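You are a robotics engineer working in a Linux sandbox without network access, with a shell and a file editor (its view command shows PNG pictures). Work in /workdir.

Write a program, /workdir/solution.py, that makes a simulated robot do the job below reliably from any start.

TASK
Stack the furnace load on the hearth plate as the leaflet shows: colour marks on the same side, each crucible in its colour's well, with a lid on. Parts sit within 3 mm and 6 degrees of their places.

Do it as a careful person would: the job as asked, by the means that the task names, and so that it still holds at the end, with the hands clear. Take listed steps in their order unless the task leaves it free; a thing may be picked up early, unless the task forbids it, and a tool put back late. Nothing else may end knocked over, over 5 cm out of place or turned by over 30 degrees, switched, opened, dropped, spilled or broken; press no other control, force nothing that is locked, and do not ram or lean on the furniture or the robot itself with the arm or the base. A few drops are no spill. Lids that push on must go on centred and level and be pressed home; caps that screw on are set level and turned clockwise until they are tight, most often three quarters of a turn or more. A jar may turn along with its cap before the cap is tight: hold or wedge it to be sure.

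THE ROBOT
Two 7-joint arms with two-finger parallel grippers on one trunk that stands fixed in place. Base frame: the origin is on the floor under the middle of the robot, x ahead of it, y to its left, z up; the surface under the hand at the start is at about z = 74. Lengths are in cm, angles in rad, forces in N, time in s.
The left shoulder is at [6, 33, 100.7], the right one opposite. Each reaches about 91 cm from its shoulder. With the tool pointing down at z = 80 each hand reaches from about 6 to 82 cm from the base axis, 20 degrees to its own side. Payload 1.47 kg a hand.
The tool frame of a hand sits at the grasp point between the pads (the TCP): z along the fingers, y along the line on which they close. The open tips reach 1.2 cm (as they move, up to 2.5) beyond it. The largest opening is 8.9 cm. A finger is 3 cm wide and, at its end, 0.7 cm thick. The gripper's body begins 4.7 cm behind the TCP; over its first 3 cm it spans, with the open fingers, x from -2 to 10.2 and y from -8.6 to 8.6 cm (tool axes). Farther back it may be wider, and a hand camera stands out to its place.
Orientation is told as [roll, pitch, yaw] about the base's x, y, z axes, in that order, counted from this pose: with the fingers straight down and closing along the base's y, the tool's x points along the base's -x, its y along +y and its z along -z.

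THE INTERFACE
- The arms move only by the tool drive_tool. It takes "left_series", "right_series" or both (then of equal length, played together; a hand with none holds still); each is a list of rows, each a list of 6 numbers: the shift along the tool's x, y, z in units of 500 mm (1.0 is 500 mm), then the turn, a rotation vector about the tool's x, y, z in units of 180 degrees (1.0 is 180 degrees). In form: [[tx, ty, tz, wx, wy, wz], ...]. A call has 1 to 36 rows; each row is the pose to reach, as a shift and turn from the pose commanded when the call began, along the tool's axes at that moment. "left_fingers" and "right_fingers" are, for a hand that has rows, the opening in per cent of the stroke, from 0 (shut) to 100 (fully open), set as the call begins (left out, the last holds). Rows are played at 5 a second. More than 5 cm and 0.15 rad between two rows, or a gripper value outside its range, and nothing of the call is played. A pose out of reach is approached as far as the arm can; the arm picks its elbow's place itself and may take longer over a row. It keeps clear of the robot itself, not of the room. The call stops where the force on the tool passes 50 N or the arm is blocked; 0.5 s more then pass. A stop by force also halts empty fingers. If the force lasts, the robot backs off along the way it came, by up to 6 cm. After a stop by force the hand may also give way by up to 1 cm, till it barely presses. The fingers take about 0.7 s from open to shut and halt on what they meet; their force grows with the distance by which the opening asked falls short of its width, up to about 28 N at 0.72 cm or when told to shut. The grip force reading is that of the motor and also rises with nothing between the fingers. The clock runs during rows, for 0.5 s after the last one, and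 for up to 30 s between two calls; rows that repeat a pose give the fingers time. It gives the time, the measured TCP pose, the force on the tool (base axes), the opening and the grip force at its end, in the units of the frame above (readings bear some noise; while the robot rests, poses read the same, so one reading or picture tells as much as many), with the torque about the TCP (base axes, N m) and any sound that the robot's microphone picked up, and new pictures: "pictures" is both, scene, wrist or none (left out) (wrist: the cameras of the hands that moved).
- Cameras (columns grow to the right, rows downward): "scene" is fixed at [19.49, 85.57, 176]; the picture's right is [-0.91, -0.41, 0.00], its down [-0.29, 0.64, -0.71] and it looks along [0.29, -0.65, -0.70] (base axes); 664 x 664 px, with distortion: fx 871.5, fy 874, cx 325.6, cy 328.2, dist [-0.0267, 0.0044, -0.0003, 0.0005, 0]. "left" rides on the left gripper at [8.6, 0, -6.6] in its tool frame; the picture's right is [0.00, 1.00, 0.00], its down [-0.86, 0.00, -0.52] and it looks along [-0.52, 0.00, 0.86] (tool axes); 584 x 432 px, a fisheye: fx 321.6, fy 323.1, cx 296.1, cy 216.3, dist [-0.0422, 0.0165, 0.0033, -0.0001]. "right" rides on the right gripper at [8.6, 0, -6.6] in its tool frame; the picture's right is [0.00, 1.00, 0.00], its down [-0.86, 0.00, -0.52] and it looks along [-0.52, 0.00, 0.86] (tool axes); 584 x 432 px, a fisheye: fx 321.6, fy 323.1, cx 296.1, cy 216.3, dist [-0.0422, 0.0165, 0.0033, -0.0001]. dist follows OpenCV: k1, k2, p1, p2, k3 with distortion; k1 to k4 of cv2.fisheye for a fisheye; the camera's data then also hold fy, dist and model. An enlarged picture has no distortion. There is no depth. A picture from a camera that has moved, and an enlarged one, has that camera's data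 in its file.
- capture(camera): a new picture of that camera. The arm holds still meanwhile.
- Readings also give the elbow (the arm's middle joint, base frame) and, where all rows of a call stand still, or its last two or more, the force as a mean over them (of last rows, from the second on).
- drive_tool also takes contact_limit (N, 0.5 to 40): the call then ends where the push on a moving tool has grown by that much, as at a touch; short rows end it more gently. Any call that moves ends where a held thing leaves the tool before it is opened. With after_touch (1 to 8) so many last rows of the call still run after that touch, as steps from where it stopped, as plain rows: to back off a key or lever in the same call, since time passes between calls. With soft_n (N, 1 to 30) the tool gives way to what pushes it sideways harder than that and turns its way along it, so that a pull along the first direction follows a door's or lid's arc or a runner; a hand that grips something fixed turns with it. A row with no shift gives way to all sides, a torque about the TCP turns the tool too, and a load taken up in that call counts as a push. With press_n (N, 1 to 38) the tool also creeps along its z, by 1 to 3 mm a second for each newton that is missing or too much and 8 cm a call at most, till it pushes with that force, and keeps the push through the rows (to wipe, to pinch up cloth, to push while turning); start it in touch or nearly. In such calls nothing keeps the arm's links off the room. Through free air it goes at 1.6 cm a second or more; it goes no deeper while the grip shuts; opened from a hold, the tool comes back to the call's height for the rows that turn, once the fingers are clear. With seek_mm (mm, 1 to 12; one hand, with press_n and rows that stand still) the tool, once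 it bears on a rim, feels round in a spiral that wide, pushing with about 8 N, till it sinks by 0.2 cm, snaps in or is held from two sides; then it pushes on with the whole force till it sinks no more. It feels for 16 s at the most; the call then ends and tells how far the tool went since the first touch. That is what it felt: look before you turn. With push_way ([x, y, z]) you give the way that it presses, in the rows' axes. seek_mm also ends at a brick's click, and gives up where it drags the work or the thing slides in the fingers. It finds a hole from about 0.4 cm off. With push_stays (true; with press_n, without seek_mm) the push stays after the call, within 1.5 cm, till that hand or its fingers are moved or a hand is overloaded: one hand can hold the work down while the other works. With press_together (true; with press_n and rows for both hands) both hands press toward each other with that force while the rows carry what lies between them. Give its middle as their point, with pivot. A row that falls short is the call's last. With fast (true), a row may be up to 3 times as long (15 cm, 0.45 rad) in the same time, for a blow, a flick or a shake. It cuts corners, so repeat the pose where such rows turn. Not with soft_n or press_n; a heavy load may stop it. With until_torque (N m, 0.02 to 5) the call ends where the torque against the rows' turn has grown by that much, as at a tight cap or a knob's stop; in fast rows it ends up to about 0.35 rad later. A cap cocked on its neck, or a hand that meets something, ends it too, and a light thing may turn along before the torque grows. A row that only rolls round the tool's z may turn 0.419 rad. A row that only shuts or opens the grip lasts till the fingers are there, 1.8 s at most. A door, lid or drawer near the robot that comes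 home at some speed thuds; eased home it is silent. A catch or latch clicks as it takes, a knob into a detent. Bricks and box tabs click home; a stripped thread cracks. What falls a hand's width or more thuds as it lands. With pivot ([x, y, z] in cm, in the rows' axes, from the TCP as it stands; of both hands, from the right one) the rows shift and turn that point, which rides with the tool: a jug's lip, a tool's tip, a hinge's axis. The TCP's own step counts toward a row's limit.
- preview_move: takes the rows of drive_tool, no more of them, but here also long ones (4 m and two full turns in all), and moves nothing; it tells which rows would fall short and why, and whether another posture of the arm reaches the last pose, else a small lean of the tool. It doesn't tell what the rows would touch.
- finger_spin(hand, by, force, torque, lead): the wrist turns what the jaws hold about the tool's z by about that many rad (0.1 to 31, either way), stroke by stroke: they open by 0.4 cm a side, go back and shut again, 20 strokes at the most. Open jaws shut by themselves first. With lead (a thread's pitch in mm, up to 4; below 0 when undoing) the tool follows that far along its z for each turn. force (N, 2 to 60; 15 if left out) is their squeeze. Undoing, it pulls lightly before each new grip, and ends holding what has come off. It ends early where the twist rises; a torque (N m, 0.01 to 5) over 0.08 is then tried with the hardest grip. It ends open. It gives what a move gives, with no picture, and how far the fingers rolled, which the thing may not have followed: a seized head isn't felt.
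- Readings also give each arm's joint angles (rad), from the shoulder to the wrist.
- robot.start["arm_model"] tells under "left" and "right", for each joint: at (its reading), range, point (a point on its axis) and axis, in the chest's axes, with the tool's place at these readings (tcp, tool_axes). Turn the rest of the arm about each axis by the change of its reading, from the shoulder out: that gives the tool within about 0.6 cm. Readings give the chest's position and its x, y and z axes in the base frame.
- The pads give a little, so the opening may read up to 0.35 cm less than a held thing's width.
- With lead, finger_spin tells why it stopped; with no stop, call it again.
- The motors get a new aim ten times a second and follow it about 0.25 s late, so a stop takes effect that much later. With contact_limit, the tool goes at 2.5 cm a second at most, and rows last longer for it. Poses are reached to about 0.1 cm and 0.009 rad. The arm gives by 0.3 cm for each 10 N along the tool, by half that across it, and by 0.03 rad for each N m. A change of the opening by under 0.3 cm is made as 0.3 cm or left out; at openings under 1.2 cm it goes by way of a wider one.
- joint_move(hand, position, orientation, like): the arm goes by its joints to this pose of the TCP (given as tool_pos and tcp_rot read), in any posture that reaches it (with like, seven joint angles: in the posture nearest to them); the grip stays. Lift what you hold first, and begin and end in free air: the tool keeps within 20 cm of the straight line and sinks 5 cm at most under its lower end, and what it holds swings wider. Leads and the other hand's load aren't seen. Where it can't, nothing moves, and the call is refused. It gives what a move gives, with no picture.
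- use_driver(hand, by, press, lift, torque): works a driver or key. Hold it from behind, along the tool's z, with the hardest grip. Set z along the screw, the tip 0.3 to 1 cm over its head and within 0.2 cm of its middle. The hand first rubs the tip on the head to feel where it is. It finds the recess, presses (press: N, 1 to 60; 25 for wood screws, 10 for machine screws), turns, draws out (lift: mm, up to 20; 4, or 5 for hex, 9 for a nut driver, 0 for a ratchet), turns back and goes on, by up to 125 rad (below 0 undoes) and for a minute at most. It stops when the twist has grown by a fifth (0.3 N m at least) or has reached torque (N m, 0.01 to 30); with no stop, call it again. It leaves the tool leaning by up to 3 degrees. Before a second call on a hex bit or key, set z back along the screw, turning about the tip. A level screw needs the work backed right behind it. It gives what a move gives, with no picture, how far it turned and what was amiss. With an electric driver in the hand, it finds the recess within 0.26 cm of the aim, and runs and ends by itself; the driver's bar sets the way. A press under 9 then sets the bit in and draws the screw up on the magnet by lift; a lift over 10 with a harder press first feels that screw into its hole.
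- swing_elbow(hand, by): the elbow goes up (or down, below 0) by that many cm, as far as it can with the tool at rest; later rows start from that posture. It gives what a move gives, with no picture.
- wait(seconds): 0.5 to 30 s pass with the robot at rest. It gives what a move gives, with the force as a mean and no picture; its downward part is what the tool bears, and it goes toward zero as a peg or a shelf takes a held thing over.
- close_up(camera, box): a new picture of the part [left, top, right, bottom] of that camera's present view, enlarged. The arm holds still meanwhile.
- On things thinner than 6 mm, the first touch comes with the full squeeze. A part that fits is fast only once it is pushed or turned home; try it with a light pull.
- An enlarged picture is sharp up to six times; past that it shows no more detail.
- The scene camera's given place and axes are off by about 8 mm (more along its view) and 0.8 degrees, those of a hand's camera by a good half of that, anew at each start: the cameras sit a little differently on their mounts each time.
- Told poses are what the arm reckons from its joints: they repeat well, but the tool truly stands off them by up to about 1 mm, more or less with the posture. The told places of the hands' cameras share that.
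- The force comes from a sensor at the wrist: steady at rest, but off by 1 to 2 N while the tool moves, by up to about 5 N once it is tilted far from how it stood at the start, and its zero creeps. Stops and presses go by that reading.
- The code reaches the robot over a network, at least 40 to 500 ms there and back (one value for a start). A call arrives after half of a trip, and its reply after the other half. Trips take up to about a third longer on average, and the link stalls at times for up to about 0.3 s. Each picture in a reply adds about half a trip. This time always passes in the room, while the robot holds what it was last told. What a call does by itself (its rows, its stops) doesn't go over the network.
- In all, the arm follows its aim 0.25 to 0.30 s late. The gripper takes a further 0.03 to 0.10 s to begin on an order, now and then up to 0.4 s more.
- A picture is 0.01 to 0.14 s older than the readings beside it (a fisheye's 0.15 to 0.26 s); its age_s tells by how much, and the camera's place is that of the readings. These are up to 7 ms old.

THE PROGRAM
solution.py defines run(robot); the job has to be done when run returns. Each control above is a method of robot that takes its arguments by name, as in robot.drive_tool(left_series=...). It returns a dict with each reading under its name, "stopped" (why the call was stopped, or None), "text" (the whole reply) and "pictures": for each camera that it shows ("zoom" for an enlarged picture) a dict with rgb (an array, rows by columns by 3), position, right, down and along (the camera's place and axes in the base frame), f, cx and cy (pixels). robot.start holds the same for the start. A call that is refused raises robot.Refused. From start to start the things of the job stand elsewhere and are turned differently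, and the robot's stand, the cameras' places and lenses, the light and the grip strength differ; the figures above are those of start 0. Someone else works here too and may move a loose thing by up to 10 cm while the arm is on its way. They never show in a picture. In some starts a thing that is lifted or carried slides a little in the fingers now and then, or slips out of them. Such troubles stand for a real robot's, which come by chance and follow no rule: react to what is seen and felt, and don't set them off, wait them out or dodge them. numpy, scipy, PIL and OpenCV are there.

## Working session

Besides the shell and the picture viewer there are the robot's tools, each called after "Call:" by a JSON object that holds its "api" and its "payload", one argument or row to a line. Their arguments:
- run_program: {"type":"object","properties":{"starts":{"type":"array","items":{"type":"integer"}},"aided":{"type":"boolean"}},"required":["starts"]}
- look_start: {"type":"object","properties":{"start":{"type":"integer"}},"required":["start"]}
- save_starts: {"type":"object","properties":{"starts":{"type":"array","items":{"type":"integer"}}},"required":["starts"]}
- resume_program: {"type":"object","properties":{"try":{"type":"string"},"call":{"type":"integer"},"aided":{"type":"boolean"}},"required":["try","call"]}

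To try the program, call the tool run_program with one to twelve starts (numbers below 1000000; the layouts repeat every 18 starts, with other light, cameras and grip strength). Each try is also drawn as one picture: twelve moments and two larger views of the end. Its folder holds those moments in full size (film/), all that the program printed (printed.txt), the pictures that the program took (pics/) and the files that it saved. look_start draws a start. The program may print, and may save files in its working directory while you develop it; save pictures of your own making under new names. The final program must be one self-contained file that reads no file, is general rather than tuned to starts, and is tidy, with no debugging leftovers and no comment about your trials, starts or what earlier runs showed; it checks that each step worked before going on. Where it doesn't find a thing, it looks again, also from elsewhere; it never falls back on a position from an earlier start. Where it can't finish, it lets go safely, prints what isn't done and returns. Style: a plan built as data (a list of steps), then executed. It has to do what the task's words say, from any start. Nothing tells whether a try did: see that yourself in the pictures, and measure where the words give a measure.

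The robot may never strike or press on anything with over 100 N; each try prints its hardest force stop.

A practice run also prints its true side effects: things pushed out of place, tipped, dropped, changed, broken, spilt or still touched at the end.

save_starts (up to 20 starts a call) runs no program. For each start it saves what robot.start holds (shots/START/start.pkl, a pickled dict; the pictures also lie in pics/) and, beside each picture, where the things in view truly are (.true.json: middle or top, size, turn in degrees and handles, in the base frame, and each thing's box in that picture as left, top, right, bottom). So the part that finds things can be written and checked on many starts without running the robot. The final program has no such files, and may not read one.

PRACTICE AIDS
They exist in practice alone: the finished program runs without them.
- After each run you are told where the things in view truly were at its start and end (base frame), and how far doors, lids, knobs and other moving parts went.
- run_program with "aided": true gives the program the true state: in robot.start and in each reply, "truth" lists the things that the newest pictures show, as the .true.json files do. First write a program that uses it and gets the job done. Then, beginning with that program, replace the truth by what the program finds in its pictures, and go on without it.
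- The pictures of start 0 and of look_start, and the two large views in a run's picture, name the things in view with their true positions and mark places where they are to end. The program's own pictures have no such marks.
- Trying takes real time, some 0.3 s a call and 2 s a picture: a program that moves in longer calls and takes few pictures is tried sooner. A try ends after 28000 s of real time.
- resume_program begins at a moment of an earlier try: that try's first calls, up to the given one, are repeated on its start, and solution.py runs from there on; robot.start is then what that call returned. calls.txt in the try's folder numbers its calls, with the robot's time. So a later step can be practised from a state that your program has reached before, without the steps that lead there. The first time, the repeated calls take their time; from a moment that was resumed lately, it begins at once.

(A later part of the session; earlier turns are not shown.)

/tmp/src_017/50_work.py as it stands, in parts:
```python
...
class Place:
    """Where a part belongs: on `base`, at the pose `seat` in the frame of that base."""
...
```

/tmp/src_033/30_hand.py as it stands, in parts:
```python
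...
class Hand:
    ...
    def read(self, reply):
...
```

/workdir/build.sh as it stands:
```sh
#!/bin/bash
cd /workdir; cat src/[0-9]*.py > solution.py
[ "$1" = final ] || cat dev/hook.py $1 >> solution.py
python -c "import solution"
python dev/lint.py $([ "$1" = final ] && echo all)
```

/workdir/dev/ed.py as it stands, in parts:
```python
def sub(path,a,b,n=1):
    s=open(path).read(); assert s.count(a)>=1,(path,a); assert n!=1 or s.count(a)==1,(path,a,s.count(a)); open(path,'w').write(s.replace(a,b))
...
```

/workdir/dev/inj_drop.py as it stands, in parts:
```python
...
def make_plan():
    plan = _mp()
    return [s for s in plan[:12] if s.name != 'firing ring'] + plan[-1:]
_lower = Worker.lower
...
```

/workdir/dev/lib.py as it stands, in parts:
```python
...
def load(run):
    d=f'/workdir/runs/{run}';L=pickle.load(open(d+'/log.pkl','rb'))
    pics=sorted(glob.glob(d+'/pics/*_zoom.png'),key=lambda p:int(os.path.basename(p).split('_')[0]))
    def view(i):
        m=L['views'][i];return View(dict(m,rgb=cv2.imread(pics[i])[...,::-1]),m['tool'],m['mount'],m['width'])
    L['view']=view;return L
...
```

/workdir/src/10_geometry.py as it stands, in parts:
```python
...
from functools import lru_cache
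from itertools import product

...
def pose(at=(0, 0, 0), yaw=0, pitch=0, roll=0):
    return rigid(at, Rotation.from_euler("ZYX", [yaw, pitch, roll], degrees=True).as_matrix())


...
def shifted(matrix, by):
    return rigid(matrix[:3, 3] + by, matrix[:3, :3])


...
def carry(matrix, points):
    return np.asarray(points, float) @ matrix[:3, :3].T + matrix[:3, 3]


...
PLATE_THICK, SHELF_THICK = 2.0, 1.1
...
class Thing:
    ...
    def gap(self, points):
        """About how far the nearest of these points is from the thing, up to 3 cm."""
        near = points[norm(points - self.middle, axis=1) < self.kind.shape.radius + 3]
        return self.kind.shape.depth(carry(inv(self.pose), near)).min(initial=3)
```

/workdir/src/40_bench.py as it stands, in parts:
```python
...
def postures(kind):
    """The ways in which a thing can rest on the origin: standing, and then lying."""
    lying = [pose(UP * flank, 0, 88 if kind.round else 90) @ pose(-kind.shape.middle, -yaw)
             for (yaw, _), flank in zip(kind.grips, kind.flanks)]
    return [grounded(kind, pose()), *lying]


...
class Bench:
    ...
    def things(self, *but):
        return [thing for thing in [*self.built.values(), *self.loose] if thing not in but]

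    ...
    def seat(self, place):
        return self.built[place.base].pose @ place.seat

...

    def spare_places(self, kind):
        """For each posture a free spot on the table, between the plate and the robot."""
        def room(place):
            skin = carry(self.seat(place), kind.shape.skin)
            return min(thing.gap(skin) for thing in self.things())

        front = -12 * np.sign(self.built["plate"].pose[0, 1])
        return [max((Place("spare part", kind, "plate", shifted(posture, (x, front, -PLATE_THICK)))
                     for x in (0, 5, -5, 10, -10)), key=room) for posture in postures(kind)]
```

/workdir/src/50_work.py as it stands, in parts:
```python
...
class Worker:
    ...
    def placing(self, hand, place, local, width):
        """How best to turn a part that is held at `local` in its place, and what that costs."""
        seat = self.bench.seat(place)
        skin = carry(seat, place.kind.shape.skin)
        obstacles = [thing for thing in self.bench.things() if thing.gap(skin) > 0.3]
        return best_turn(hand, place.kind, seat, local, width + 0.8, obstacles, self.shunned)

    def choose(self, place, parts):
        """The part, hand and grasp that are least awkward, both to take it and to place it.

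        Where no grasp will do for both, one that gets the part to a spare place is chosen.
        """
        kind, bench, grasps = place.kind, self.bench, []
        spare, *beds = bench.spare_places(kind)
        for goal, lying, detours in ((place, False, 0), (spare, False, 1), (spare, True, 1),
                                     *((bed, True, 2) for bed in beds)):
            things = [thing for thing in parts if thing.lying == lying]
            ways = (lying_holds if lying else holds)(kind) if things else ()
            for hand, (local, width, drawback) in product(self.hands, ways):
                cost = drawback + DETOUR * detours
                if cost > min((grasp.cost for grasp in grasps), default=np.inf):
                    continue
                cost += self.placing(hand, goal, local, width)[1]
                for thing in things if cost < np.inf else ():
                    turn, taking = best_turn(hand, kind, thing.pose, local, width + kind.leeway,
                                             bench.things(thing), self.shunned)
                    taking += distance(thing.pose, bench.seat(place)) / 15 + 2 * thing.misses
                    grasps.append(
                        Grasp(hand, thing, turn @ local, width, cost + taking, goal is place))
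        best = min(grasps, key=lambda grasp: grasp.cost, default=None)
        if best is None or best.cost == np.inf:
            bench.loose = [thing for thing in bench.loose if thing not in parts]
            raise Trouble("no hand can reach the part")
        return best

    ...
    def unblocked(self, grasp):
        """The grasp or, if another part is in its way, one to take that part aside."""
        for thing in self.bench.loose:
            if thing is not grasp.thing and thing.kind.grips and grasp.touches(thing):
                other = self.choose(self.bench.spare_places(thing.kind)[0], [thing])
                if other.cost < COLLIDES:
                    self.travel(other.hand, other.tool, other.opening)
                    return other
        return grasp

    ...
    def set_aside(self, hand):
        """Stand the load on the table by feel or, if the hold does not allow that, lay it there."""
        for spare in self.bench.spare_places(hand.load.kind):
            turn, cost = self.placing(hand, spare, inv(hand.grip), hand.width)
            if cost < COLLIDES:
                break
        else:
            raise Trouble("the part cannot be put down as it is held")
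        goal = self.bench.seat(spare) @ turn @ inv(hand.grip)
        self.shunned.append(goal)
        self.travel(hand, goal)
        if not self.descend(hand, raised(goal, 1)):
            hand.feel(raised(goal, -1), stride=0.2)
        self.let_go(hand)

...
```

Call:
{"api": "run_program", "payload": {
  "starts": [39,40,41,42]
}}

```text
start 39: the program ran to its end; ended at 2291 s after 998 calls; force stops 0; side effects: none; picture: runs/036_start39/film.png
truly, at the start (base frame, cm): hearth plate middle [56.5, -2.0, 75.5], turned 71.0 degrees; kiln shelf middle [71.5, -3.0, 75.1], turned -90.0 degrees; kiln prop middle [70.8, 30.7, 78.4], turned -90.0 degrees; kiln prop middle [68.7, -35.8, 78.4], turned -90.0 degrees; firing ring middle [65.0, 36.9, 75.0], turned -90.0 degrees; red powder crucible middle [57.9, 17.9, 76.4], turned -161.0 degrees; crucible lid middle [58.8, 24.3, 75.5], turned -90.0 degrees; green powder crucible middle [58.8, 30.7, 76.4], turned -90.0 degrees; crucible lid middle [53.2, 23.7, 75.1], turned 23.0 degrees; yellow powder crucible middle [62.9, -35.8, 76.4], turned -90.0 degrees; crucible lid middle [71.2, 24.3, 75.5], turned -90.0 degrees; blue powder crucible middle [56.7, -23.0, 76.4], turned -90.0 degrees; crucible lid middle [71.2, 17.9, 75.5], turned -90.0 degrees; black powder crucible middle [64.7, 16.3, 76.4], turned -114.0 degrees; crucible lid middle [56.7, -35.8, 75.5], turned -90.0 degrees; pink powder crucible middle [65.0, 30.7, 76.4], turned -90.0 degrees
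truly, at the end (base frame, cm): hearth plate middle [56.5, -2.0, 75.5], turned 71.0 degrees; kiln shelf middle [71.5, -3.0, 75.1], turned -90.0 degrees; kiln prop middle [52.9, -13.0, 79.2], turned -109.0 degrees; kiln prop middle [45.1, 1.9, 75.0], turned 71.0 degrees; firing ring middle [65.1, 36.9, 75.0], turned -90.0 degrees; red powder crucible middle [54.2, -8.8, 77.5], turned 15.0 degrees; crucible lid middle [41.9, -7.7, 75.1], turned 177.0 degrees; green powder crucible middle [55.8, -4.2, 77.5], turned -82.0 degrees; crucible lid middle [46.0, 7.4, 75.1], turned 147.0 degrees; yellow powder crucible middle [57.3, 0.4, 77.5], turned -15.0 degrees; crucible lid middle [71.3, 24.4, 75.5], turned -90.0 degrees; blue powder crucible middle [58.8, 4.9, 77.5], turned 64.0 degrees; crucible lid middle [71.4, 18.0, 75.5], turned -90.0 degrees; black powder crucible middle [64.9, 16.3, 76.4], turned -114.0 degrees; crucible lid middle [56.7, -35.8, 75.5], turned -90.0 degrees; pink powder crucible middle [65.1, 30.7, 76.4], turned -90.0 degrees
LOST second prop the part cannot be held in a way that suits its place

start 40: the program ran to its end; ended at 1255 s after 398 calls; force stops 0; side effects: none; picture: runs/036_start40/film.png
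truly, at the start (base frame, cm): hearth plate middle [59.3, -4.4, 75.5], turned -89.0 degrees; kiln shelf middle [71.5, -3.0, 75.1], turned -90.0 degrees; kiln prop middle [71.6, 30.7, 78.4], turned -94.0 degrees; kiln prop middle [71.4, -36.9, 78.4], turned -89.0 degrees; firing ring middle [65.0, 36.9, 75.0], turned -90.0 degrees; red powder crucible middle [69.9, 16.6, 76.4], turned 116.0 degrees; crucible lid middle [53.8, 22.2, 75.3], turned -146.0 degrees; green powder crucible middle [58.8, 30.7, 76.4], turned -90.0 degrees; crucible lid middle [65.0, 17.9, 75.5], turned -90.0 degrees; yellow powder crucible middle [65.6, -37.0, 76.4], turned -89.0 degrees; crucible lid middle [71.2, 24.3, 75.5], turned -90.0 degrees; blue powder crucible middle [59.3, -24.2, 76.4], turned -89.0 degrees; crucible lid middle [59.9, 23.0, 75.5], turned -69.0 degrees; black powder crucible middle [65.1, 22.3, 76.4], turned -8.0 degrees; crucible lid middle [59.4, -37.0, 75.5], turned -89.0 degrees; pink powder crucible middle [53.6, 28.5, 76.0], turned -73.0 degrees
truly, at the end (base frame, cm): hearth plate middle [59.3, -4.4, 75.5], turned -89.0 degrees; kiln shelf middle [71.5, -3.0, 75.1], turned -90.0 degrees; kiln prop middle [59.5, -16.0, 79.2], turned 91.0 degrees; kiln prop middle [59.0, 7.2, 79.2], turned -89.0 degrees; firing ring middle [65.0, 36.9, 75.0], turned -90.0 degrees; red powder crucible middle [59.1, 2.8, 77.5], turned 13.0 degrees; crucible lid middle [53.8, 22.2, 75.3], turned -146.0 degrees; green powder crucible middle [59.2, -2.1, 77.5], turned -83.0 degrees; crucible lid middle [65.0, 17.9, 75.5], turned -90.0 degrees; yellow powder crucible middle [59.3, -6.8, 77.5], turned -139.0 degrees; crucible lid middle [71.2, 24.3, 75.5], turned -90.0 degrees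; blue powder crucible middle [59.4, -11.6, 77.5], turned -124.0 degrees; crucible lid middle [59.9, 23.0, 75.5], turned -69.0 degrees; black powder crucible middle [47.5, -14.6, 76.0], turned -34.0 degrees; crucible lid middle [59.3, -36.9, 75.5], turned -90.0 degrees; pink powder crucible middle [47.3, -4.7, 76.0], turned -119.0 degrees

start 41: the program ran to its end; ended at 945 s after 271 calls; force stops 0; side effects: none; picture: runs/036_start41/film.png
truly, at the start (base frame, cm): hearth plate middle [57.4, 6.5, 75.5], turned -94.0 degrees; kiln shelf middle [70.1, 7.2, 75.1], turned -90.0 degrees; kiln prop middle [70.4, 40.2, 78.4], turned -89.0 degrees; kiln prop middle [70.8, -26.9, 78.4], turned -90.0 degrees; firing ring middle [64.5, 46.3, 75.0], turned -89.0 degrees; red powder crucible middle [71.2, 33.2, 76.4], turned 132.0 degrees; crucible lid middle [57.1, 32.9, 75.5], turned -172.0 degrees; green powder crucible middle [53.6, 25.6, 76.0], turned -122.0 degrees; crucible lid middle [64.9, 27.3, 75.5], turned -89.0 degrees; yellow powder crucible middle [65.0, -26.9, 76.4], turned -90.0 degrees; crucible lid middle [62.1, 39.2, 75.5], turned 149.0 degrees; blue powder crucible middle [58.8, -14.1, 76.4], turned -90.0 degrees; crucible lid middle [71.7, 26.9, 75.5], turned 78.0 degrees; black powder crucible middle [64.1, 33.4, 76.4], turned -72.0 degrees; crucible lid middle [58.8, -26.9, 75.5], turned -90.0 degrees; pink powder crucible middle [56.6, 40.1, 76.4], turned -121.0 degrees
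truly, at the end (base frame, cm): hearth plate middle [57.4, 6.5, 75.5], turned -94.0 degrees; kiln shelf middle [70.1, 7.2, 75.1], turned -90.0 degrees; kiln prop middle [58.2, 18.1, 79.2], turned -94.0 degrees; kiln prop middle [56.7, -5.0, 79.2], turned -94.0 degrees; firing ring middle [64.5, 46.3, 75.0], turned -89.0 degrees; red powder crucible middle [57.9, 13.6, 77.5], turned 57.0 degrees; crucible lid middle [57.1, 32.9, 75.5], turned -172.0 degrees; green powder crucible middle [48.3, 21.2, 76.0], turned 43.0 degrees; crucible lid middle [64.9, 27.3, 75.5], turned -89.0 degrees; yellow powder crucible middle [57.3, 4.2, 77.5], turned -106.0 degrees; crucible lid middle [62.1, 39.2, 75.5], turned 149.0 degrees; blue powder crucible middle [57.0, -0.6, 77.5], turned -122.0 degrees; crucible lid middle [71.7, 26.9, 75.5], turned 78.0 degrees; black powder crucible middle [64.1, 33.4, 76.4], turned -72.0 degrees; crucible lid middle [58.8, -26.9, 75.5], turned -90.0 degrees; pink powder crucible middle [56.6, 40.1, 76.4], turned -121.0 degrees
LOST green crucible no part was found for the green crucible

start 42: the program ran to its end; ended at 913 s after 357 calls; force stops 0; side effects: none; picture: runs/036_start42/film.png
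truly, at the start (base frame, cm): hearth plate middle [57.9, 0.7, 75.5], turned -84.0 degrees; kiln shelf middle [71.5, 2.0, 75.1], turned -90.0 degrees; kiln prop middle [69.4, 35.3, 78.4], turned -149.0 degrees; kiln prop middle [69.9, -32.6, 78.4], turned -89.0 degrees; firing ring middle [65.0, 41.9, 75.0], turned -90.0 degrees; red powder crucible middle [65.0, 29.3, 76.4], turned -90.0 degrees; crucible lid middle [60.0, 30.3, 75.5], turned -73.0 degrees; green powder crucible middle [53.2, 28.3, 76.0], turned -158.0 degrees; crucible lid middle [59.4, 23.1, 75.5], turned -164.0 degrees; yellow powder crucible middle [64.1, -32.8, 76.4], turned -89.0 degrees; crucible lid middle [72.9, 26.6, 75.5], turned -163.0 degrees; blue powder crucible middle [57.6, -20.1, 76.4], turned -89.0 degrees; crucible lid middle [65.4, 23.5, 75.5], turned 76.0 degrees; black powder crucible middle [53.7, 33.8, 76.0], turned 126.0 degrees; crucible lid middle [57.9, -32.9, 75.5], turned -89.0 degrees; pink powder crucible middle [65.0, 35.7, 76.4], turned -90.0 degrees
truly, at the end (base frame, cm): hearth plate middle [57.9, 0.7, 75.5], turned -84.0 degrees; kiln shelf middle [71.5, 2.0, 75.1], turned -90.0 degrees; kiln prop middle [59.2, -10.8, 79.2], turned 96.0 degrees; kiln prop middle [56.6, 12.2, 79.2], turned -84.0 degrees; firing ring middle [65.0, 41.9, 75.0], turned -90.0 degrees; red powder crucible middle [51.4, -9.8, 75.5], turned -120.0 degrees; crucible lid middle [60.0, 30.3, 75.5], turned -73.0 degrees; green powder crucible middle [57.7, 3.1, 77.5], turned 58.0 degrees; crucible lid middle [59.4, 23.1, 75.5], turned -164.0 degrees; yellow powder crucible middle [58.2, -1.7, 77.5], turned 92.0 degrees; crucible lid middle [72.9, 26.6, 75.5], turned -163.0 degrees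; blue powder crucible middle [58.7, -6.5, 77.5], turned -61.0 degrees; crucible lid middle [65.4, 23.5, 75.5], turned 76.0 degrees; black powder crucible middle [53.7, 33.8, 76.0], turned 126.0 degrees; crucible lid middle [57.9, -32.9, 75.5], turned -89.0 degrees; pink powder crucible middle [46.0, -0.6, 76.0], turned -99.0 degrees
LOST red crucible the fingers met something on the way down
```

```bash
cd /workdir && for s in 39 41 42; do echo "#### $s"; grep -n "STEP\|!!\|grasp\|refresh" runs/036_start$s/out.txt | cut -c1-170 | awk -v s=$s '(s==39 && NR>4 && NR<52) || (s==41 && /green/) || (s==42 && NR>4 && NR<50)'; done
```

```text
#### 39
67: 115.9   grasp right True [68.75 -35.77 74.46|90.9 -0.0 -0.0] tool [ 1. -0.  0.] w 1.6 cost 2.0
73: 139.2 !! INJECT drop first prop [70.92 -34.97 86.12|89.1 2.8 -23.8]
77: 144.3   v16 refresh gone new prop(70.2,-37.0,t103)
78: 144.3 !! put injected
81: 170.4 == STEP first prop
82: 170.4   grasp left True [70.78 30.74 74.44|90.0 0.0 -0.0] tool [-0. -0. -0.] w 1.6 cost 3.2
98: 211.0 == STEP second prop
99: 211.0   grasp right False [70.21 -37.03 76.39|71.3 76.9 166.8] tool [-95.  13.   3.] w 3.8 cost 44.1
103: 232.6 !! set aside
107: 250.5   grasp right False [43.77 -1.78 75.30|-108.5 89.8 -180.0] tool [71. 30.  0.] w 3.8 cost 21.8
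113: 264.5 !! set aside
117: 277.5   grasp right False [43.88 -1.75 74.85|5.1 89.7 -66.7] tool [72. 30. -0.] w 3.8 cost 24.8
123: 290.4 !! set aside
127: 303.6   grasp right False [43.79 -1.74 74.86|-129.7 89.7 159.0] tool [71. 30.  0.] w 3.8 cost 24.8
133: 316.9 !! set aside
137: 329.7   grasp right False [43.87 -1.78 74.93|-142.6 89.8 145.6] tool [72. 30.  0.] w 3.8 cost 24.8
143: 343.8 !! set aside
147: 356.8   grasp right False [43.86 -1.74 74.85|-13.7 89.9 -85.1] tool [71. 30. -0.] w 3.8 cost 24.8
153: 370.8 !! set aside
157: 383.9   grasp right False [43.78 -1.81 74.86|26.1 89.9 -45.3] tool [71. 30. -0.] w 3.8 cost 24.8
163: 396.8 !! set aside
167: 411.3   grasp right False [43.76 -1.81 74.89|7.6 89.8 -64.1] tool [72. 30. -0.] w 3.8 cost 24.8
173: 425.2 !! set aside
177: 438.2 !! put the part cannot be held in a way that suits its place
178: 438.2 == STEP second prop
179: 438.2   grasp right False [43.74 -1.74 74.85|124.2 89.9 53.0] tool [71. 30.  0.] w 3.8 cost 24.8
185: 451.0 !! set aside
189: 464.0   grasp right False [43.78 -1.74 74.87|37.2 89.7 -34.0] tool [71. 30. -0.] w 3.8 cost 24.8
195: 477.2 !! set aside
199: 490.2   grasp right False [43.81 -1.76 74.84|95.5 89.6 24.0] tool [72. 30.  0.] w 3.8 cost 24.8
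205: 503.5 !! set aside
209: 516.5   grasp right False [43.86 -1.74 74.90|-120.0 89.8 168.3] tool [72. 30.  0.] w 3.8 cost 24.8
215: 529.5 !! set aside
219: 542.5   grasp right False [43.86 -1.78 74.87|30.3 89.8 -41.4] tool [72. 30. -0.] w 3.8 cost 24.8
225: 556.0 !! set aside
229: 569.2   grasp right False [43.85 -1.76 74.88|-59.4 89.8 -131.2] tool [72. 30. -0.] w 3.8 cost 24.8
235: 584.2 !! set aside
237: 586.0 !! set_aside the part slipped out of the fingers
238: 590.5   v51 refresh gone new prop(41.8,3.3,t90)
239: 590.5 !! put the part slipped out of the fingers
243: 616.9 == STEP second prop
244: 616.9   grasp right False [41.78 3.30 74.99|89.7 86.6 -97.1] tool [-173.    0.   -3.] w 3.8 cost 43.3
250: 638.7 !! set aside
254: 654.4   grasp right False [43.96 -1.83 75.04|-74.0 89.8 -145.4] tool [71. 30. -0.] w 3.8 cost 21.8
260: 670.0 !! set aside
264: 683.0   grasp right False [43.89 -1.79 74.84|105.0 89.8 33.7] tool [71. 30.  0.] w 3.8 cost 24.8
270: 696.1 !! set aside
#### 41
38:  97.4   v12 refresh gone new prop(70.5,40.3,t0) red(71.3,33.2,t0) pink(56.6,40.1,t0) black(64.4,33.6,t6) green(52.9,25.8,t13) lid(64.9,27.3,t0) lid(62.2,39.1,t0) lid(
151: 348.1 == STEP green crucible
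158: 366.5 !! INJECT drop green crucible [51.73 26.42 85.17|0.5 8.4 -2.5]
167: 409.5 == STEP green crucible
173: 623.7 !! LOST green crucible
#### 42
67: 109.4   grasp left True [69.30 35.28 74.60|30.7 -0.0 0.0] tool [31. -0.  0.] w 3.8 cost 2.6
73: 137.3 !! INJECT drop first prop [69.88 34.46 85.63|30.7 6.8 6.3]
76: 143.6   v16 refresh gone red(65.0,29.3,t0) new red(64.1,27.8,t7) prop(69.4,34.7,t90)
77: 143.6 !! put injected
80: 174.6 == STEP first prop
81: 174.6   grasp right True [69.87 -32.65 74.58|91.8 -0.0 -0.0] tool [ 2. -0.  0.] w 1.6 cost 3.2
96: 210.2 == STEP second prop
97: 210.2   grasp left False [69.42 34.69 75.37|-124.5 90.0 23.1] tool [ 32. -60.  -0.] w 3.8 cost 117.1
98: 218.9   grasp left True [64.80 35.80 74.55|1.0 -0.0 -0.0] tool [-59. -20.   0.] w 2.7 cost 5.9
104: 237.7 !! set aside
108: 253.2   grasp right False [69.49 34.76 75.32|-142.5 90.0 5.0] tool [ 32. -60.  -0.] w 3.8 cost 118.2
111: 270.9   grasp left True [64.42 28.23 74.62|-0.4 -1.5 -1.1] tool [ 30. -11.  -2.] w 2.7 cost 5.4
117: 292.9 !! set aside
121: 308.7   grasp left False [69.58 34.77 75.29|-140.3 90.0 7.3] tool [ 32. -60.  -0.] w 3.8 cost 28.4
127: 326.2 !! set aside
131: 344.9   grasp right True [44.92 9.28 74.29|96.1 -0.1 0.2] tool [6. 0. 0.] w 1.6 cost 1.8
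147: 382.2 == STEP red crucible
148: 382.2   grasp left True [46.99 -10.58 74.13|-83.6 0.1 0.0] tool [-54.   0.   0.] w 2.7 cost 1.7
154: 404.8 !! INJECT drop red crucible [49.71 -9.55 85.46|-81.9 -13.4 19.3]
157: 416.2   v36 refresh gone new red(49.6,-9.1,t88)
158: 416.2 !! put injected
163: 436.8 == STEP red crucible
164: 436.8   grasp left False [49.65 -9.13 75.74|-21.6 88.0 0.0] tool [-27. -21.  16.] w 2.7 cost 48.8
171: 462.1 !! put the fingers do not get round the part
172: 462.1 == STEP red crucible
173: 462.1   grasp right False [49.64 -9.15 75.41|-21.4 88.0 0.0] tool [-13.  27.  17.] w 2.7 cost 111.8
175: 479.7 !! put the fingers met something on the way down
176: 479.7 == STEP red crucible
177: 479.7   grasp right False [49.64 -9.15 75.41|-21.4 88.0 0.0] tool [-13.  27.  17.] w 2.7 cost 116.8
179: 488.8 !! put the fingers met something on the way down
180: 488.8 == STEP red crucible
181: 488.8   grasp right False [49.65 -9.11 75.41|-21.7 88.0 0.0] tool [158. -58.  -0.] w 2.7 cost 119.3
183: 504.6 !! put the fingers met something on the way down
184: 504.6 == STEP red crucible
185: 504.6   grasp right False [49.66 -9.11 75.41|-21.3 88.0 0.0] tool [-30.  27. -17.] w 2.7 cost 123.6
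187: 521.1 !! put the fingers met something on the way down
188: 521.1 !! LOST red crucible
189: 521.1 == STEP green crucible
190: 521.1   grasp left True [53.04 28.31 74.15|0.4 -0.0 0.0] tool [-45.   0.   0.] w 2.7 cost 1.9
196: 542.8 !! INJECT drop green crucible [54.84 28.31 85.57|2.4 -14.6 -19.1]
199: 549.1   v47 refresh gone new green(38.6,28.5,t88)
200: 549.1 !! put injected
205: 581.5 == STEP green crucible
206: 581.5   grasp left False [38.58 28.54 75.41|4.3 88.0 0.0] tool [ 4. 28.  0.] w 2.7 cost 23.2
212: 597.7 !! set aside
```

```bash
cd /workdir && sed -n 99,128p runs/036_start39/out.txt | cut -c1-190; sed -n 151,176p runs/036_start41/out.txt | cut -c1-220
```

```text
 211.0   grasp right False [70.21 -37.03 76.39|71.3 76.9 166.8] tool [-95.  13.   3.] w 3.8 cost 44.1
 229.5   c84 right {'contact_limit': 4} [69.82, -42.24, 77.88] w 4.88 F [0.1, 0.4, -0.3]  
 231.1   c86 right {'contact_limit': 4} [69.75, -42.32, 77.1] w 4.88 F [-0.2, -0.4, -0.3]  
 232.6   c87 right {'right_fingers': 0.0} [69.73, -42.33, 77.09] w 3.81 F [-0.4, -0.6, -0.4]  
 232.6 !! set aside
 246.0   c91 right {'contact_limit': 4} [45.35, 2.95, 77.71] w 3.81 F [-0.5, -0.1, -0.9]  
 247.8   c92 right {'contact_limit': 4} [45.36, 2.96, 77.1] w 3.81 F [-0.2, -0.2, 0.4] TOUCH 
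 249.2   c93 right {'right_fingers': 51.79775280898877} [45.36, 2.96, 77.1] w 4.62 F [0.2, -0.5, 0.0]  
 250.5   grasp right False [43.77 -1.78 75.30|-108.5 89.8 -180.0] tool [71. 30.  0.] w 3.8 cost 21.8
 260.7   c98 right {'contact_limit': 4} [45.71, 4.18, 77.79] w 4.92 F [0.2, 0.0, -0.2]  
 260.7     v26 measure prop [43.76 -1.76 74.81|79.8 89.1 8.5] d [-0.33 -1.07 -0.42] tool [-4.05  0.02  5.62] s0.75 sh1.00
 260.7     v26 measure prop [43.74 -1.79 74.79|79.8 89.1 8.5] d [ 0.02 -0.05 -0.04] tool [-4.07  0.01  5.65] s0.67 sh1.00
 262.9   c100 right {'contact_limit': 4} [45.75, 4.12, 77.14] w 4.92 F [-0.1, 0.1, 0.1]  
 264.5   c101 right {'right_fingers': 0.0} [45.73, 4.11, 77.11] w 3.81 F [-0.3, 0.3, 0.1]  
 264.5 !! set aside
 272.4   c104 right {'contact_limit': 4} [45.83, 4.13, 78.14] w 3.81 F [0.1, -0.6, -1.1]  
 274.7   c105 right {'contact_limit': 4} [45.82, 4.17, 77.11] w 3.81 F [-0.2, -0.2, 0.5] TOUCH 
 276.2   c106 right {'right_fingers': 51.79775280898877} [45.77, 4.1, 77.1] w 4.62 F [-0.1, 0.2, -0.1]  
 277.5   grasp right False [43.88 -1.75 74.85|5.1 89.7 -66.7] tool [72. 30. -0.] w 3.8 cost 24.8
 286.8   c111 right {'contact_limit': 4} [45.85, 4.13, 77.79] w 4.92 F [-0.1, 0.2, -0.1]  
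 286.8     v28 measure prop [43.90 -1.72 74.79|77.4 89.1 5.5] d [-0.35 -1.04 -0.43] tool [-3.93 -0.01  5.62] s0.69 sh1.00
 286.8     v28 measure prop [43.89 -1.75 74.78|77.4 89.1 5.5] d [ 0.   -0.01 -0.05] tool [-3.95 -0.01  5.65] s0.66 sh1.00
 288.9   c113 right {'contact_limit': 4} [45.82, 4.15, 77.04] w 4.92 F [-0.3, 0.5, 0.1]  
 290.4   c114 right {'right_fingers': 0.0} [45.81, 4.15, 77.04] w 3.81 F [-0.4, 0.2, 0.0]  
 290.4 !! set aside
 298.4   c117 right {'contact_limit': 4} [45.73, 4.1, 78.07] w 3.81 F [-0.3, 0.1, -0.9]  
 300.7   c118 right {'contact_limit': 4} [45.78, 4.15, 77.02] w 3.81 F [-0.5, 0.3, -0.5] TOUCH 
 302.2   c119 right {'right_fingers': 51.79775280898877} [45.72, 4.08, 77.06] w 4.62 F [-0.2, 0.1, -0.4]  
 303.6   grasp right False [43.79 -1.74 74.86|-129.7 89.7 159.0] tool [71. 30.  0.] w 3.8 cost 24.8
 313.4   c124 right {'contact_limit': 4} [45.67, 4.2, 77.84] w 4.92 F [-0.3, -0.2, -0.4]  
 348.1 == STEP green crucible
 348.1   grasp left True [53.73 25.70 74.53|-0.1 -0.0 0.0] tool [-15.  -0.   0.] w 2.7 cost 1.4
 359.9   c147 left {'contact_limit': 4} [53.71, 25.68, 79.17] w 3.74 F [-0.2, 0.1, 0.3]  
 359.9     v43 measure crucible [53.62 25.70 74.16|0.5 -0.0 -0.0] d [-0.28  0.08 -0.38] tool [-0.09  0.02  5.01] s0.94 sh1.00
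 359.9     v43 measure crucible [53.60 25.70 74.14|-0.2 -0.0 -0.0] d [ 0.07 -0.01  0.  ] tool [-0.11  0.02  5.03] s0.94 sh1.00
 361.7   c149 left {'contact_limit': 4} [53.56, 25.7, 78.33] w 3.74 F [0.1, 0.3, 0.4]  
 363.4   c150 left {'left_fingers': 0.0} [53.63, 25.73, 78.37] w 2.63 F [0.2, 0.1, 0.3]  
 366.5 !! INJECT drop green crucible [51.73 26.42 85.17|0.5 8.4 -2.5]
 368.3   c153 left {'left_fingers': 67.41573033707864} [52.37, 26.6, 89.35] w 5.98 F [-0.1, 0.1, 0.3]  heard: thud
 370.2   c154 left {'left_fingers': 0.0} [52.37, 26.6, 89.35] w 0.0 F [0.0, 0.0, 0.4]  
 372.8 !! put injected
 372.8 == SURVEY
 409.5   SITS first prop True [-0.05 0.01 0.03|-179.6 -0.3 0.4] s0.95 sh0.63
 409.5   SITS second prop True [0.06 -0.02 0.08|179.5 1.2 0.9] s0.98 sh0.76
 409.5   SITS red crucible True [0.05 0.00 -0.04|15.1 -0.4 0.3] s0.94 sh0.85
 409.5   plate [57.42 6.54 76.10|-93.7 0.0 0.0]
 409.5 == STEP green crucible
 446.1   v48 refresh gone new lid(47.2,23.0,t10)
 478.9   v49 refresh gone lid(47.2,23.0,t10) new
 512.1   unwind left [-94.  39.  83.  98. -39.  79.  26.]
 514.7    -> [-30.  12.  -0. 100.   0.  68.  -1.] [52.01 60.09 98.08|29.9 -0.2 -0.0]
 587.9   v52 refresh gone new lid(47.5,20.6,t15)
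 623.7 !! LOST green crucible
 623.7 == STEP yellow crucible
 623.7   grasp right True [65.33 -26.46 74.33|-1.9 -4.1 7.8] tool [43. -8.  3.] w 2.7 cost 2.3
 666.6   c183 right {'contact_limit': 4} [65.03, -26.82, 79.47] w 3.74 F [0.0, 0.2, 0.5]  
```

```bash
cd /workdir && cat > /tmp/e1.py <<'EOF'
import sys; sys.path.insert(0,'dev')
from ed import *
s=open(B).read(); i=s.index('    def spare_places')
open(B,'w').write(s[:i]+'''    def spare_places(self, kind):
        """For each posture the free spots on the table, between the plate and the robot."""
        def room(place):
            skin = carry(self.seat(place), kind.shape.skin)
            return min(thing.gap(skin) for thing in self.things())

        front = -12 * np.sign(self.built["plate"].pose[0, 1])
        for posture in postures(kind):
            spots = [Place("spare part", kind, "plate", shifted(posture, (x, front, -PLATE_THICK)))
                     for x in (0, 5, -5, 10, -10)]
            most = max(map(room, spots))
            yield [spot for spot in spots if room(spot) > most - 0.3]
''')
sub(W,'''        spare, *beds = bench.spare_places(kind)
        for goal, lying, detours in ((place, False, 0), (spare, False, 1), (spare, True, 1),
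                                     *((bed, True, 2) for bed in beds)):
''','''        stands, *beds = bench.spare_places(kind)
        for goals, lying, detours in (([place], False, 0), (stands, False, 1), (stands, True, 1),
                                      (list(chain(*beds)), True, 2)):
''')
sub(W,'''                cost += self.placing(hand, goal, local, width)[1]
''','''                cost += min((self.placing(hand, goal, local, width)[1] for goal in goals),
                            default=np.inf)
''')
sub(W,'cost + taking, goal is place))','cost + taking, not detours))')
sub(W,'self.choose(self.bench.spare_places(thing.kind)[0], [thing])','self.choose(next(self.bench.spare_places(thing.kind))[0], [thing])')
sub(W,'for spare in self.bench.spare_places(hand.load.kind):','for spare in chain(*self.bench.spare_places(hand.load.kind)):')
sub(G,'from itertools import product','from itertools import chain, product')
EOF
python3 /tmp/e1.py; grep -n -A30 "def choose" src/50_work.py; grep -n "spare_places" dev/*.py | head
```

```text
249:    def choose(self, place, parts):
250-        """The part, hand and grasp that are least awkward, both to take it and to place it.
251-
252-        Where no grasp will do for both, one that gets the part to a spare place is chosen.
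253-        """
254-        kind, bench, grasps = place.kind, self.bench, []
255-        stands, *beds = bench.spare_places(kind)
256-        for goals, lying, detours in (([place], False, 0), (stands, False, 1), (stands, True, 1),
257-                                      (list(chain(*beds)), True, 2)):
258-            things = [thing for thing in parts if thing.lying == lying]
259-            ways = (lying_holds if lying else holds)(kind) if things else ()
260-            for hand, (local, width, drawback) in product(self.hands, ways):
261-                cost = drawback + DETOUR * detours
262-                if cost > min((grasp.cost for grasp in grasps), default=np.inf):
263-                    continue
264-                cost += min((self.placing(hand, goal, local, width)[1] for goal in goals),
265-                            default=np.inf)
266-                for thing in things if cost < np.inf else ():
267-                    turn, taking = best_turn(hand, kind, thing.pose, local, width + kind.leeway,
268-                                             bench.things(thing), self.shunned)
269-                    taking += distance(thing.pose, bench.seat(place)) / 15 + 2 * thing.misses
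270-                    grasps.append(
271-                        Grasp(hand, thing, turn @ local, width, cost + taking, not detours))
272-        best = min(grasps, key=lambda grasp: grasp.cost, default=None)
273-        if best is None or best.cost == np.inf:
274-            bench.loose = [thing for thing in bench.loose if thing not in parts]
275-            raise Trouble("no hand can reach the part")
276-        return best
277-
278-    def approach(self, place):
279-        """Bring a hand over a part for the place, and make sure that it still stands there."""
```

```bash
cd /workdir && sed -e 's/plan\[:12\]/plan[:7]/' dev/inj_drop.py > dev/inj_drop2.py && ./build.sh dev/inj_drop2.py
```

```text
(no output)
```

Call:
{"api": "run_program", "payload": {
  "starts": [39,43,46,47,48,49]
}}

```text
start 39: the program ran to its end; ended at 271 s after 115 calls; force stops 0; side effects: none; picture: runs/037_start39/film.png
truly, at the start (base frame, cm): hearth plate middle [56.5, -2.0, 75.5], turned 71.0 degrees; kiln shelf middle [71.5, -3.0, 75.1], turned -90.0 degrees; kiln prop middle [70.8, 30.7, 78.4], turned -90.0 degrees; kiln prop middle [68.7, -35.8, 78.4], turned -90.0 degrees; firing ring middle [65.0, 36.9, 75.0], turned -90.0 degrees; red powder crucible middle [57.9, 17.9, 76.4], turned -161.0 degrees; crucible lid middle [58.8, 24.3, 75.5], turned -90.0 degrees; green powder crucible middle [58.8, 30.7, 76.4], turned -90.0 degrees; crucible lid middle [53.2, 23.7, 75.1], turned 23.0 degrees; yellow powder crucible middle [62.9, -35.8, 76.4], turned -90.0 degrees; crucible lid middle [71.2, 24.3, 75.5], turned -90.0 degrees; blue powder crucible middle [56.7, -23.0, 76.4], turned -90.0 degrees; crucible lid middle [71.2, 17.9, 75.5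], turned -90.0 degrees; black powder crucible middle [64.7, 16.3, 76.4], turned -114.0 degrees; crucible lid middle [56.7, -35.8, 75.5], turned -90.0 degrees; pink powder crucible middle [65.0, 30.7, 76.4], turned -90.0 degrees
truly, at the end (base frame, cm): hearth plate middle [56.5, -2.0, 75.5], turned 71.0 degrees; kiln shelf middle [71.5, -3.0, 75.1], turned -90.0 degrees; kiln prop middle [60.2, 9.0, 79.2], turned -109.0 degrees; kiln prop middle [52.8, -12.9, 79.2], turned -109.0 degrees; firing ring middle [65.0, 36.9, 75.0], turned -90.0 degrees; red powder crucible middle [57.9, 17.9, 76.4], turned -161.0 degrees; crucible lid middle [58.8, 24.3, 75.5], turned -90.0 degrees; green powder crucible middle [58.8, 30.7, 76.4], turned -90.0 degrees; crucible lid middle [53.2, 23.7, 75.1], turned 23.0 degrees; yellow powder crucible middle [62.9, -35.8, 76.4], turned -90.0 degrees; crucible lid middle [71.2, 24.3, 75.5], turned -90.0 degrees; blue powder crucible middle [56.7, -23.0, 76.4], turned -90.0 degrees; crucible lid middle [71.2, 17.9, 75.5], turned -90.0 degrees; black powder crucible middle [64.7, 16.3, 76.4], turned -114.0 degrees; crucible lid middle [56.7, -35.8, 75.5], turned -90.0 degrees; pink powder crucible middle [65.0, 30.7, 76.4], turned -90.0 degrees

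start 43: the program ran to its end; ended at 379 s after 135 calls; force stops 0; side effects: none; picture: runs/037_start43/film.png
truly, at the start (base frame, cm): hearth plate middle [61.2, -4.6, 75.5], turned -86.0 degrees; kiln shelf middle [75.1, -2.2, 75.1], turned -85.0 degrees; kiln prop middle [73.6, 29.6, 78.4], turned -2.0 degrees; kiln prop middle [75.8, -36.9, 78.4], turned -90.0 degrees; firing ring middle [70.0, 36.9, 75.0], turned -90.0 degrees; red powder crucible middle [70.0, 24.3, 76.4], turned -90.0 degrees; crucible lid middle [64.1, 26.3, 75.5], turned 91.0 degrees; green powder crucible middle [58.7, 24.8, 76.0], turned 103.0 degrees; crucible lid middle [68.6, 18.1, 75.5], turned -171.0 degrees; yellow powder crucible middle [70.0, -36.9, 76.4], turned -90.0 degrees; crucible lid middle [69.8, 30.0, 75.5], turned -101.0 degrees; blue powder crucible middle [63.8, -24.1, 76.4], turned -90.0 degrees; crucible lid middle [76.2, 17.9, 75.5], turned -90.0 degrees; black powder crucible middle [65.0, 31.3, 76.4], turned -168.0 degrees; crucible lid middle [63.8, -36.9, 75.5], turned -90.0 degrees; pink powder crucible middle [58.7, 16.6, 76.0], turned -114.0 degrees
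truly, at the end (base frame, cm): hearth plate middle [61.2, -4.6, 75.5], turned -86.0 degrees; kiln shelf middle [75.1, -2.2, 75.1], turned -85.0 degrees; kiln prop middle [62.1, -16.1, 79.2], turned -86.0 degrees; kiln prop middle [60.4, 7.0, 79.2], turned -86.0 degrees; firing ring middle [70.0, 36.9, 75.0], turned -90.0 degrees; red powder crucible middle [70.0, 24.3, 76.4], turned -90.0 degrees; crucible lid middle [64.1, 26.3, 75.5], turned 91.0 degrees; green powder crucible middle [58.7, 24.8, 76.0], turned 103.0 degrees; crucible lid middle [68.6, 18.1, 75.5], turned -171.0 degrees; yellow powder crucible middle [70.0, -36.9, 76.4], turned -90.0 degrees; crucible lid middle [69.8, 30.0, 75.5], turned -101.0 degrees; blue powder crucible middle [63.8, -24.1, 76.4], turned -90.0 degrees; crucible lid middle [76.2, 17.9, 75.5], turned -90.0 degrees; black powder crucible middle [65.0, 31.3, 76.4], turned -168.0 degrees; crucible lid middle [63.8, -36.9, 75.5], turned -90.0 degrees; pink powder crucible middle [58.7, 16.6, 76.0], turned -114.0 degrees

start 46: the program ran to its end; ended at 233 s after 96 calls; force stops 0; side effects: none; picture: runs/037_start46/film.png
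truly, at the start (base frame, cm): hearth plate middle [59.8, -1.8, 75.5], turned 92.0 degrees; kiln shelf middle [71.5, -3.0, 75.1], turned -90.0 degrees; kiln prop middle [72.0, 31.7, 78.4], turned -109.0 degrees; kiln prop middle [70.2, -37.5, 78.4], turned -85.0 degrees; firing ring middle [65.0, 36.9, 75.0], turned -90.0 degrees; red powder crucible middle [72.5, 17.3, 76.4], turned -77.0 degrees; crucible lid middle [53.8, 28.9, 75.3], turned -134.0 degrees; green powder crucible middle [61.0, 30.4, 76.4], turned -20.0 degrees; crucible lid middle [65.0, 17.9, 75.5], turned -90.0 degrees; yellow powder crucible middle [64.4, -38.0, 76.4], turned -85.0 degrees; crucible lid middle [53.3, 22.7, 75.1], turned 100.0 degrees; blue powder crucible middle [57.1, -25.8, 76.4], turned -85.0 degrees; crucible lid middle [58.5, 16.1, 75.6], turned -126.0 degrees; black powder crucible middle [69.7, 22.9, 76.4], turned -44.0 degrees; crucible lid middle [58.2, -38.6, 75.5], turned -85.0 degrees; pink powder crucible middle [59.4, 25.5, 76.4], turned -23.0 degrees
truly, at the end (base frame, cm): hearth plate middle [59.8, -1.8, 75.5], turned 92.0 degrees; kiln shelf middle [71.5, -3.0, 75.1], turned -90.0 degrees; kiln prop middle [59.4, 9.8, 79.2], turned -88.0 degrees; kiln prop middle [60.2, -13.4, 79.2], turned -88.0 degrees; firing ring middle [65.0, 36.9, 75.0], turned -90.0 degrees; red powder crucible middle [72.5, 17.3, 76.4], turned -77.0 degrees; crucible lid middle [53.8, 28.9, 75.3], turned -134.0 degrees; green powder crucible middle [61.0, 30.4, 76.4], turned -20.0 degrees; crucible lid middle [65.0, 17.9, 75.5], turned -90.0 degrees; yellow powder crucible middle [64.4, -38.0, 76.4], turned -85.0 degrees; crucible lid middle [53.3, 22.7, 75.1], turned 100.0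 degrees; blue powder crucible middle [57.1, -25.8, 76.4], turned -85.0 degrees; crucible lid middle [58.5, 16.1, 75.6], turned -126.0 degrees; black powder crucible middle [69.7, 22.9, 76.4], turned -44.0 degrees; crucible lid middle [58.2, -38.6, 75.5], turned -85.0 degrees; pink powder crucible middle [59.4, 25.5, 76.4], turned -23.0 degrees

start 47: the program ran to its end; ended at 224 s after 97 calls; force stops 0; side effects: none; picture: runs/037_start47/film.png
truly, at the start (base frame, cm): hearth plate middle [63.5, -8.3, 75.5], turned -88.0 degrees; kiln shelf middle [76.5, -8.0, 75.1], turned -90.0 degrees; kiln prop middle [71.4, 23.1, 78.4], turned -96.0 degrees; kiln prop middle [73.9, -40.7, 78.4], turned -89.0 degrees; firing ring middle [70.0, 31.9, 75.0], turned -90.0 degrees; red powder crucible middle [71.7, 18.0, 76.4], turned -161.0 degrees; crucible lid middle [66.5, 26.2, 75.5], turned -94.0 degrees; green powder crucible middle [77.4, 25.9, 76.4], turned -165.0 degrees; crucible lid middle [70.0, 12.9, 75.5], turned -90.0 degrees; yellow powder crucible middle [68.1, -40.8, 76.4], turned -89.0 degrees; crucible lid middle [76.2, 19.3, 75.5], turned -90.0 degrees; blue powder crucible middle [61.7, -28.1, 76.4], turned -89.0 degrees; crucible lid middle [76.2, 12.9, 75.5], turned -90.0 degrees; black powder crucible middle [63.8, 12.9, 76.4], turned -90.0 degrees; crucible lid middle [61.9, -40.9, 75.5], turned -89.0 degrees; pink powder crucible middle [58.5, 24.6, 76.0], turned -50.0 degrees
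truly, at the end (base frame, cm): hearth plate middle [63.5, -8.3, 75.5], turned -88.0 degrees; kiln shelf middle [76.5, -8.0, 75.1], turned -90.0 degrees; kiln prop middle [63.1, 3.3, 79.2], turned -87.0 degrees; kiln prop middle [64.0, -19.9, 79.2], turned -88.0 degrees; firing ring middle [70.0, 31.9, 75.0], turned -90.0 degrees; red powder crucible middle [71.7, 18.0, 76.4], turned -161.0 degrees; crucible lid middle [66.5, 26.2, 75.5], turned -94.0 degrees; green powder crucible middle [77.4, 25.9, 76.4], turned -165.0 degrees; crucible lid middle [70.0, 12.9, 75.5], turned -90.0 degrees; yellow powder crucible middle [68.1, -40.8, 76.4], turned -89.0 degrees; crucible lid middle [76.2, 19.3, 75.5], turned -90.0 degrees; blue powder crucible middle [61.7, -28.1, 76.4], turned -89.0 degrees; crucible lid middle [76.2, 12.9, 75.5], turned -90.0 degrees; black powder crucible middle [63.8, 12.9, 76.4], turned -90.0 degrees; crucible lid middle [61.9, -40.9, 75.5], turned -89.0 degrees; pink powder crucible middle [58.5, 24.6, 76.0], turned -50.0 degrees

start 48: the program ran to its end; ended at 343 s after 125 calls; force stops 0; side effects: none; picture: runs/037_start48/film.png
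truly, at the start (base frame, cm): hearth plate middle [63.8, -1.8, 75.5], turned -88.0 degrees; kiln shelf middle [76.5, -3.0, 75.1], turned -90.0 degrees; kiln prop middle [76.1, 24.1, 78.4], turned -163.0 degrees; kiln prop middle [75.5, -37.2, 78.4], turned -94.0 degrees; firing ring middle [70.0, 36.9, 75.0], turned -90.0 degrees; red powder crucible middle [58.6, 30.6, 76.0], turned 157.0 degrees; crucible lid middle [68.8, 24.8, 75.5], turned 55.0 degrees; green powder crucible middle [77.6, 31.3, 76.4], turned -116.0 degrees; crucible lid middle [70.0, 17.9, 75.5], turned -90.0 degrees; yellow powder crucible middle [69.7, -36.9, 76.4], turned -94.0 degrees; crucible lid middle [65.3, 19.0, 75.5], turned 80.0 degrees; blue powder crucible middle [64.3, -23.7, 76.4], turned -94.0 degrees; crucible lid middle [76.0, 16.1, 75.6], turned -94.0 degrees; black powder crucible middle [58.4, 22.3, 76.0], turned -129.0 degrees; crucible lid middle [63.5, -36.4, 75.5], turned -94.0 degrees; pink powder crucible middle [68.2, 30.6, 76.4], turned -107.0 degrees
truly, at the end (base frame, cm): hearth plate middle [63.8, -1.8, 75.5], turned -88.0 degrees; kiln shelf middle [76.5, -3.0, 75.1], turned -90.0 degrees; kiln prop middle [64.2, -13.4, 79.2], turned 92.0 degrees; kiln prop middle [63.4, 9.8, 79.2], turned -88.0 degrees; firing ring middle [70.0, 36.9, 75.0], turned -90.0 degrees; red powder crucible middle [58.6, 30.6, 76.0], turned 157.0 degrees; crucible lid middle [68.8, 24.8, 75.5], turned 55.0 degrees; green powder crucible middle [77.6, 31.3, 76.4], turned -116.0 degrees; crucible lid middle [70.0, 17.9, 75.5], turned -90.0 degrees; yellow powder crucible middle [69.7, -36.9, 76.4], turned -94.0 degrees; crucible lid middle [65.3, 19.0, 75.5], turned 80.0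 degrees; blue powder crucible middle [64.3, -23.7, 76.4], turned -94.0 degrees; crucible lid middle [76.0, 16.1, 75.6], turned -94.0 degrees; black powder crucible middle [58.4, 22.3, 76.0], turned -129.0 degrees; crucible lid middle [63.5, -36.4, 75.5], turned -94.0 degrees; pink powder crucible middle [68.2, 30.6, 76.4], turned -107.0 degrees

start 49: the program ran to its end; ended at 309 s after 111 calls; force stops 0; side effects: none; picture: runs/037_start49/film.png
truly, at the start (base frame, cm): hearth plate middle [62.6, -12.2, 75.5], turned -91.0 degrees; kiln shelf middle [76.5, -13.0, 75.1], turned -90.0 degrees; kiln prop middle [75.8, 20.7, 78.4], turned -90.0 degrees; kiln prop middle [74.2, -47.0, 78.4], turned -90.0 degrees; firing ring middle [70.0, 26.9, 75.0], turned -90.0 degrees; red powder crucible middle [75.9, 16.4, 76.4], turned -156.0 degrees; crucible lid middle [63.8, 14.3, 75.5], turned -90.0 degrees; green powder crucible middle [61.7, 19.5, 76.4], turned -162.0 degrees; crucible lid middle [72.0, 6.2, 75.6], turned 34.0 degrees; yellow powder crucible middle [68.4, -47.0, 76.4], turned -90.0 degrees; crucible lid middle [78.1, 7.3, 75.5], turned 174.0 degrees; blue powder crucible middle [62.2, -34.2, 76.4], turned -90.0 degrees; crucible lid middle [58.8, 11.9, 75.3], turned 143.0 degrees; black powder crucible middle [63.8, 7.9, 76.4], turned -90.0 degrees; crucible lid middle [62.2, -47.0, 75.5], turned -90.0 degrees; pink powder crucible middle [70.0, 20.7, 76.4], turned -90.0 degrees
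truly, at the end (base frame, cm): hearth plate middle [62.6, -12.2, 75.5], turned -91.0 degrees; kiln shelf middle [76.5, -13.0, 75.1], turned -90.0 degrees; kiln prop middle [62.5, -23.8, 79.2], turned 89.0 degrees; kiln prop middle [62.8, -0.6, 79.2], turned -91.0 degrees; firing ring middle [70.0, 26.9, 75.0], turned -90.0 degrees; red powder crucible middle [75.9, 16.4, 76.4], turned -156.0 degrees; crucible lid middle [63.8, 14.3, 75.5], turned -90.0 degrees; green powder crucible middle [61.7, 19.5, 76.4], turned -162.0 degrees; crucible lid middle [72.0, 6.2, 75.6], turned 34.0 degrees; yellow powder crucible middle [68.4, -47.0, 76.4], turned -90.0 degrees; crucible lid middle [78.1, 7.3, 75.5], turned 174.0 degrees; blue powder crucible middle [62.2, -34.2, 76.4], turned -90.0 degrees; crucible lid middle [58.8, 11.9, 75.3], turned 143.0 degrees; black powder crucible middle [63.8, 7.9, 76.4], turned -90.0 degrees; crucible lid middle [62.2, -47.0, 75.5], turned -90.0 degrees; pink powder crucible middle [70.0, 20.7, 76.4], turned -90.0 degrees
```

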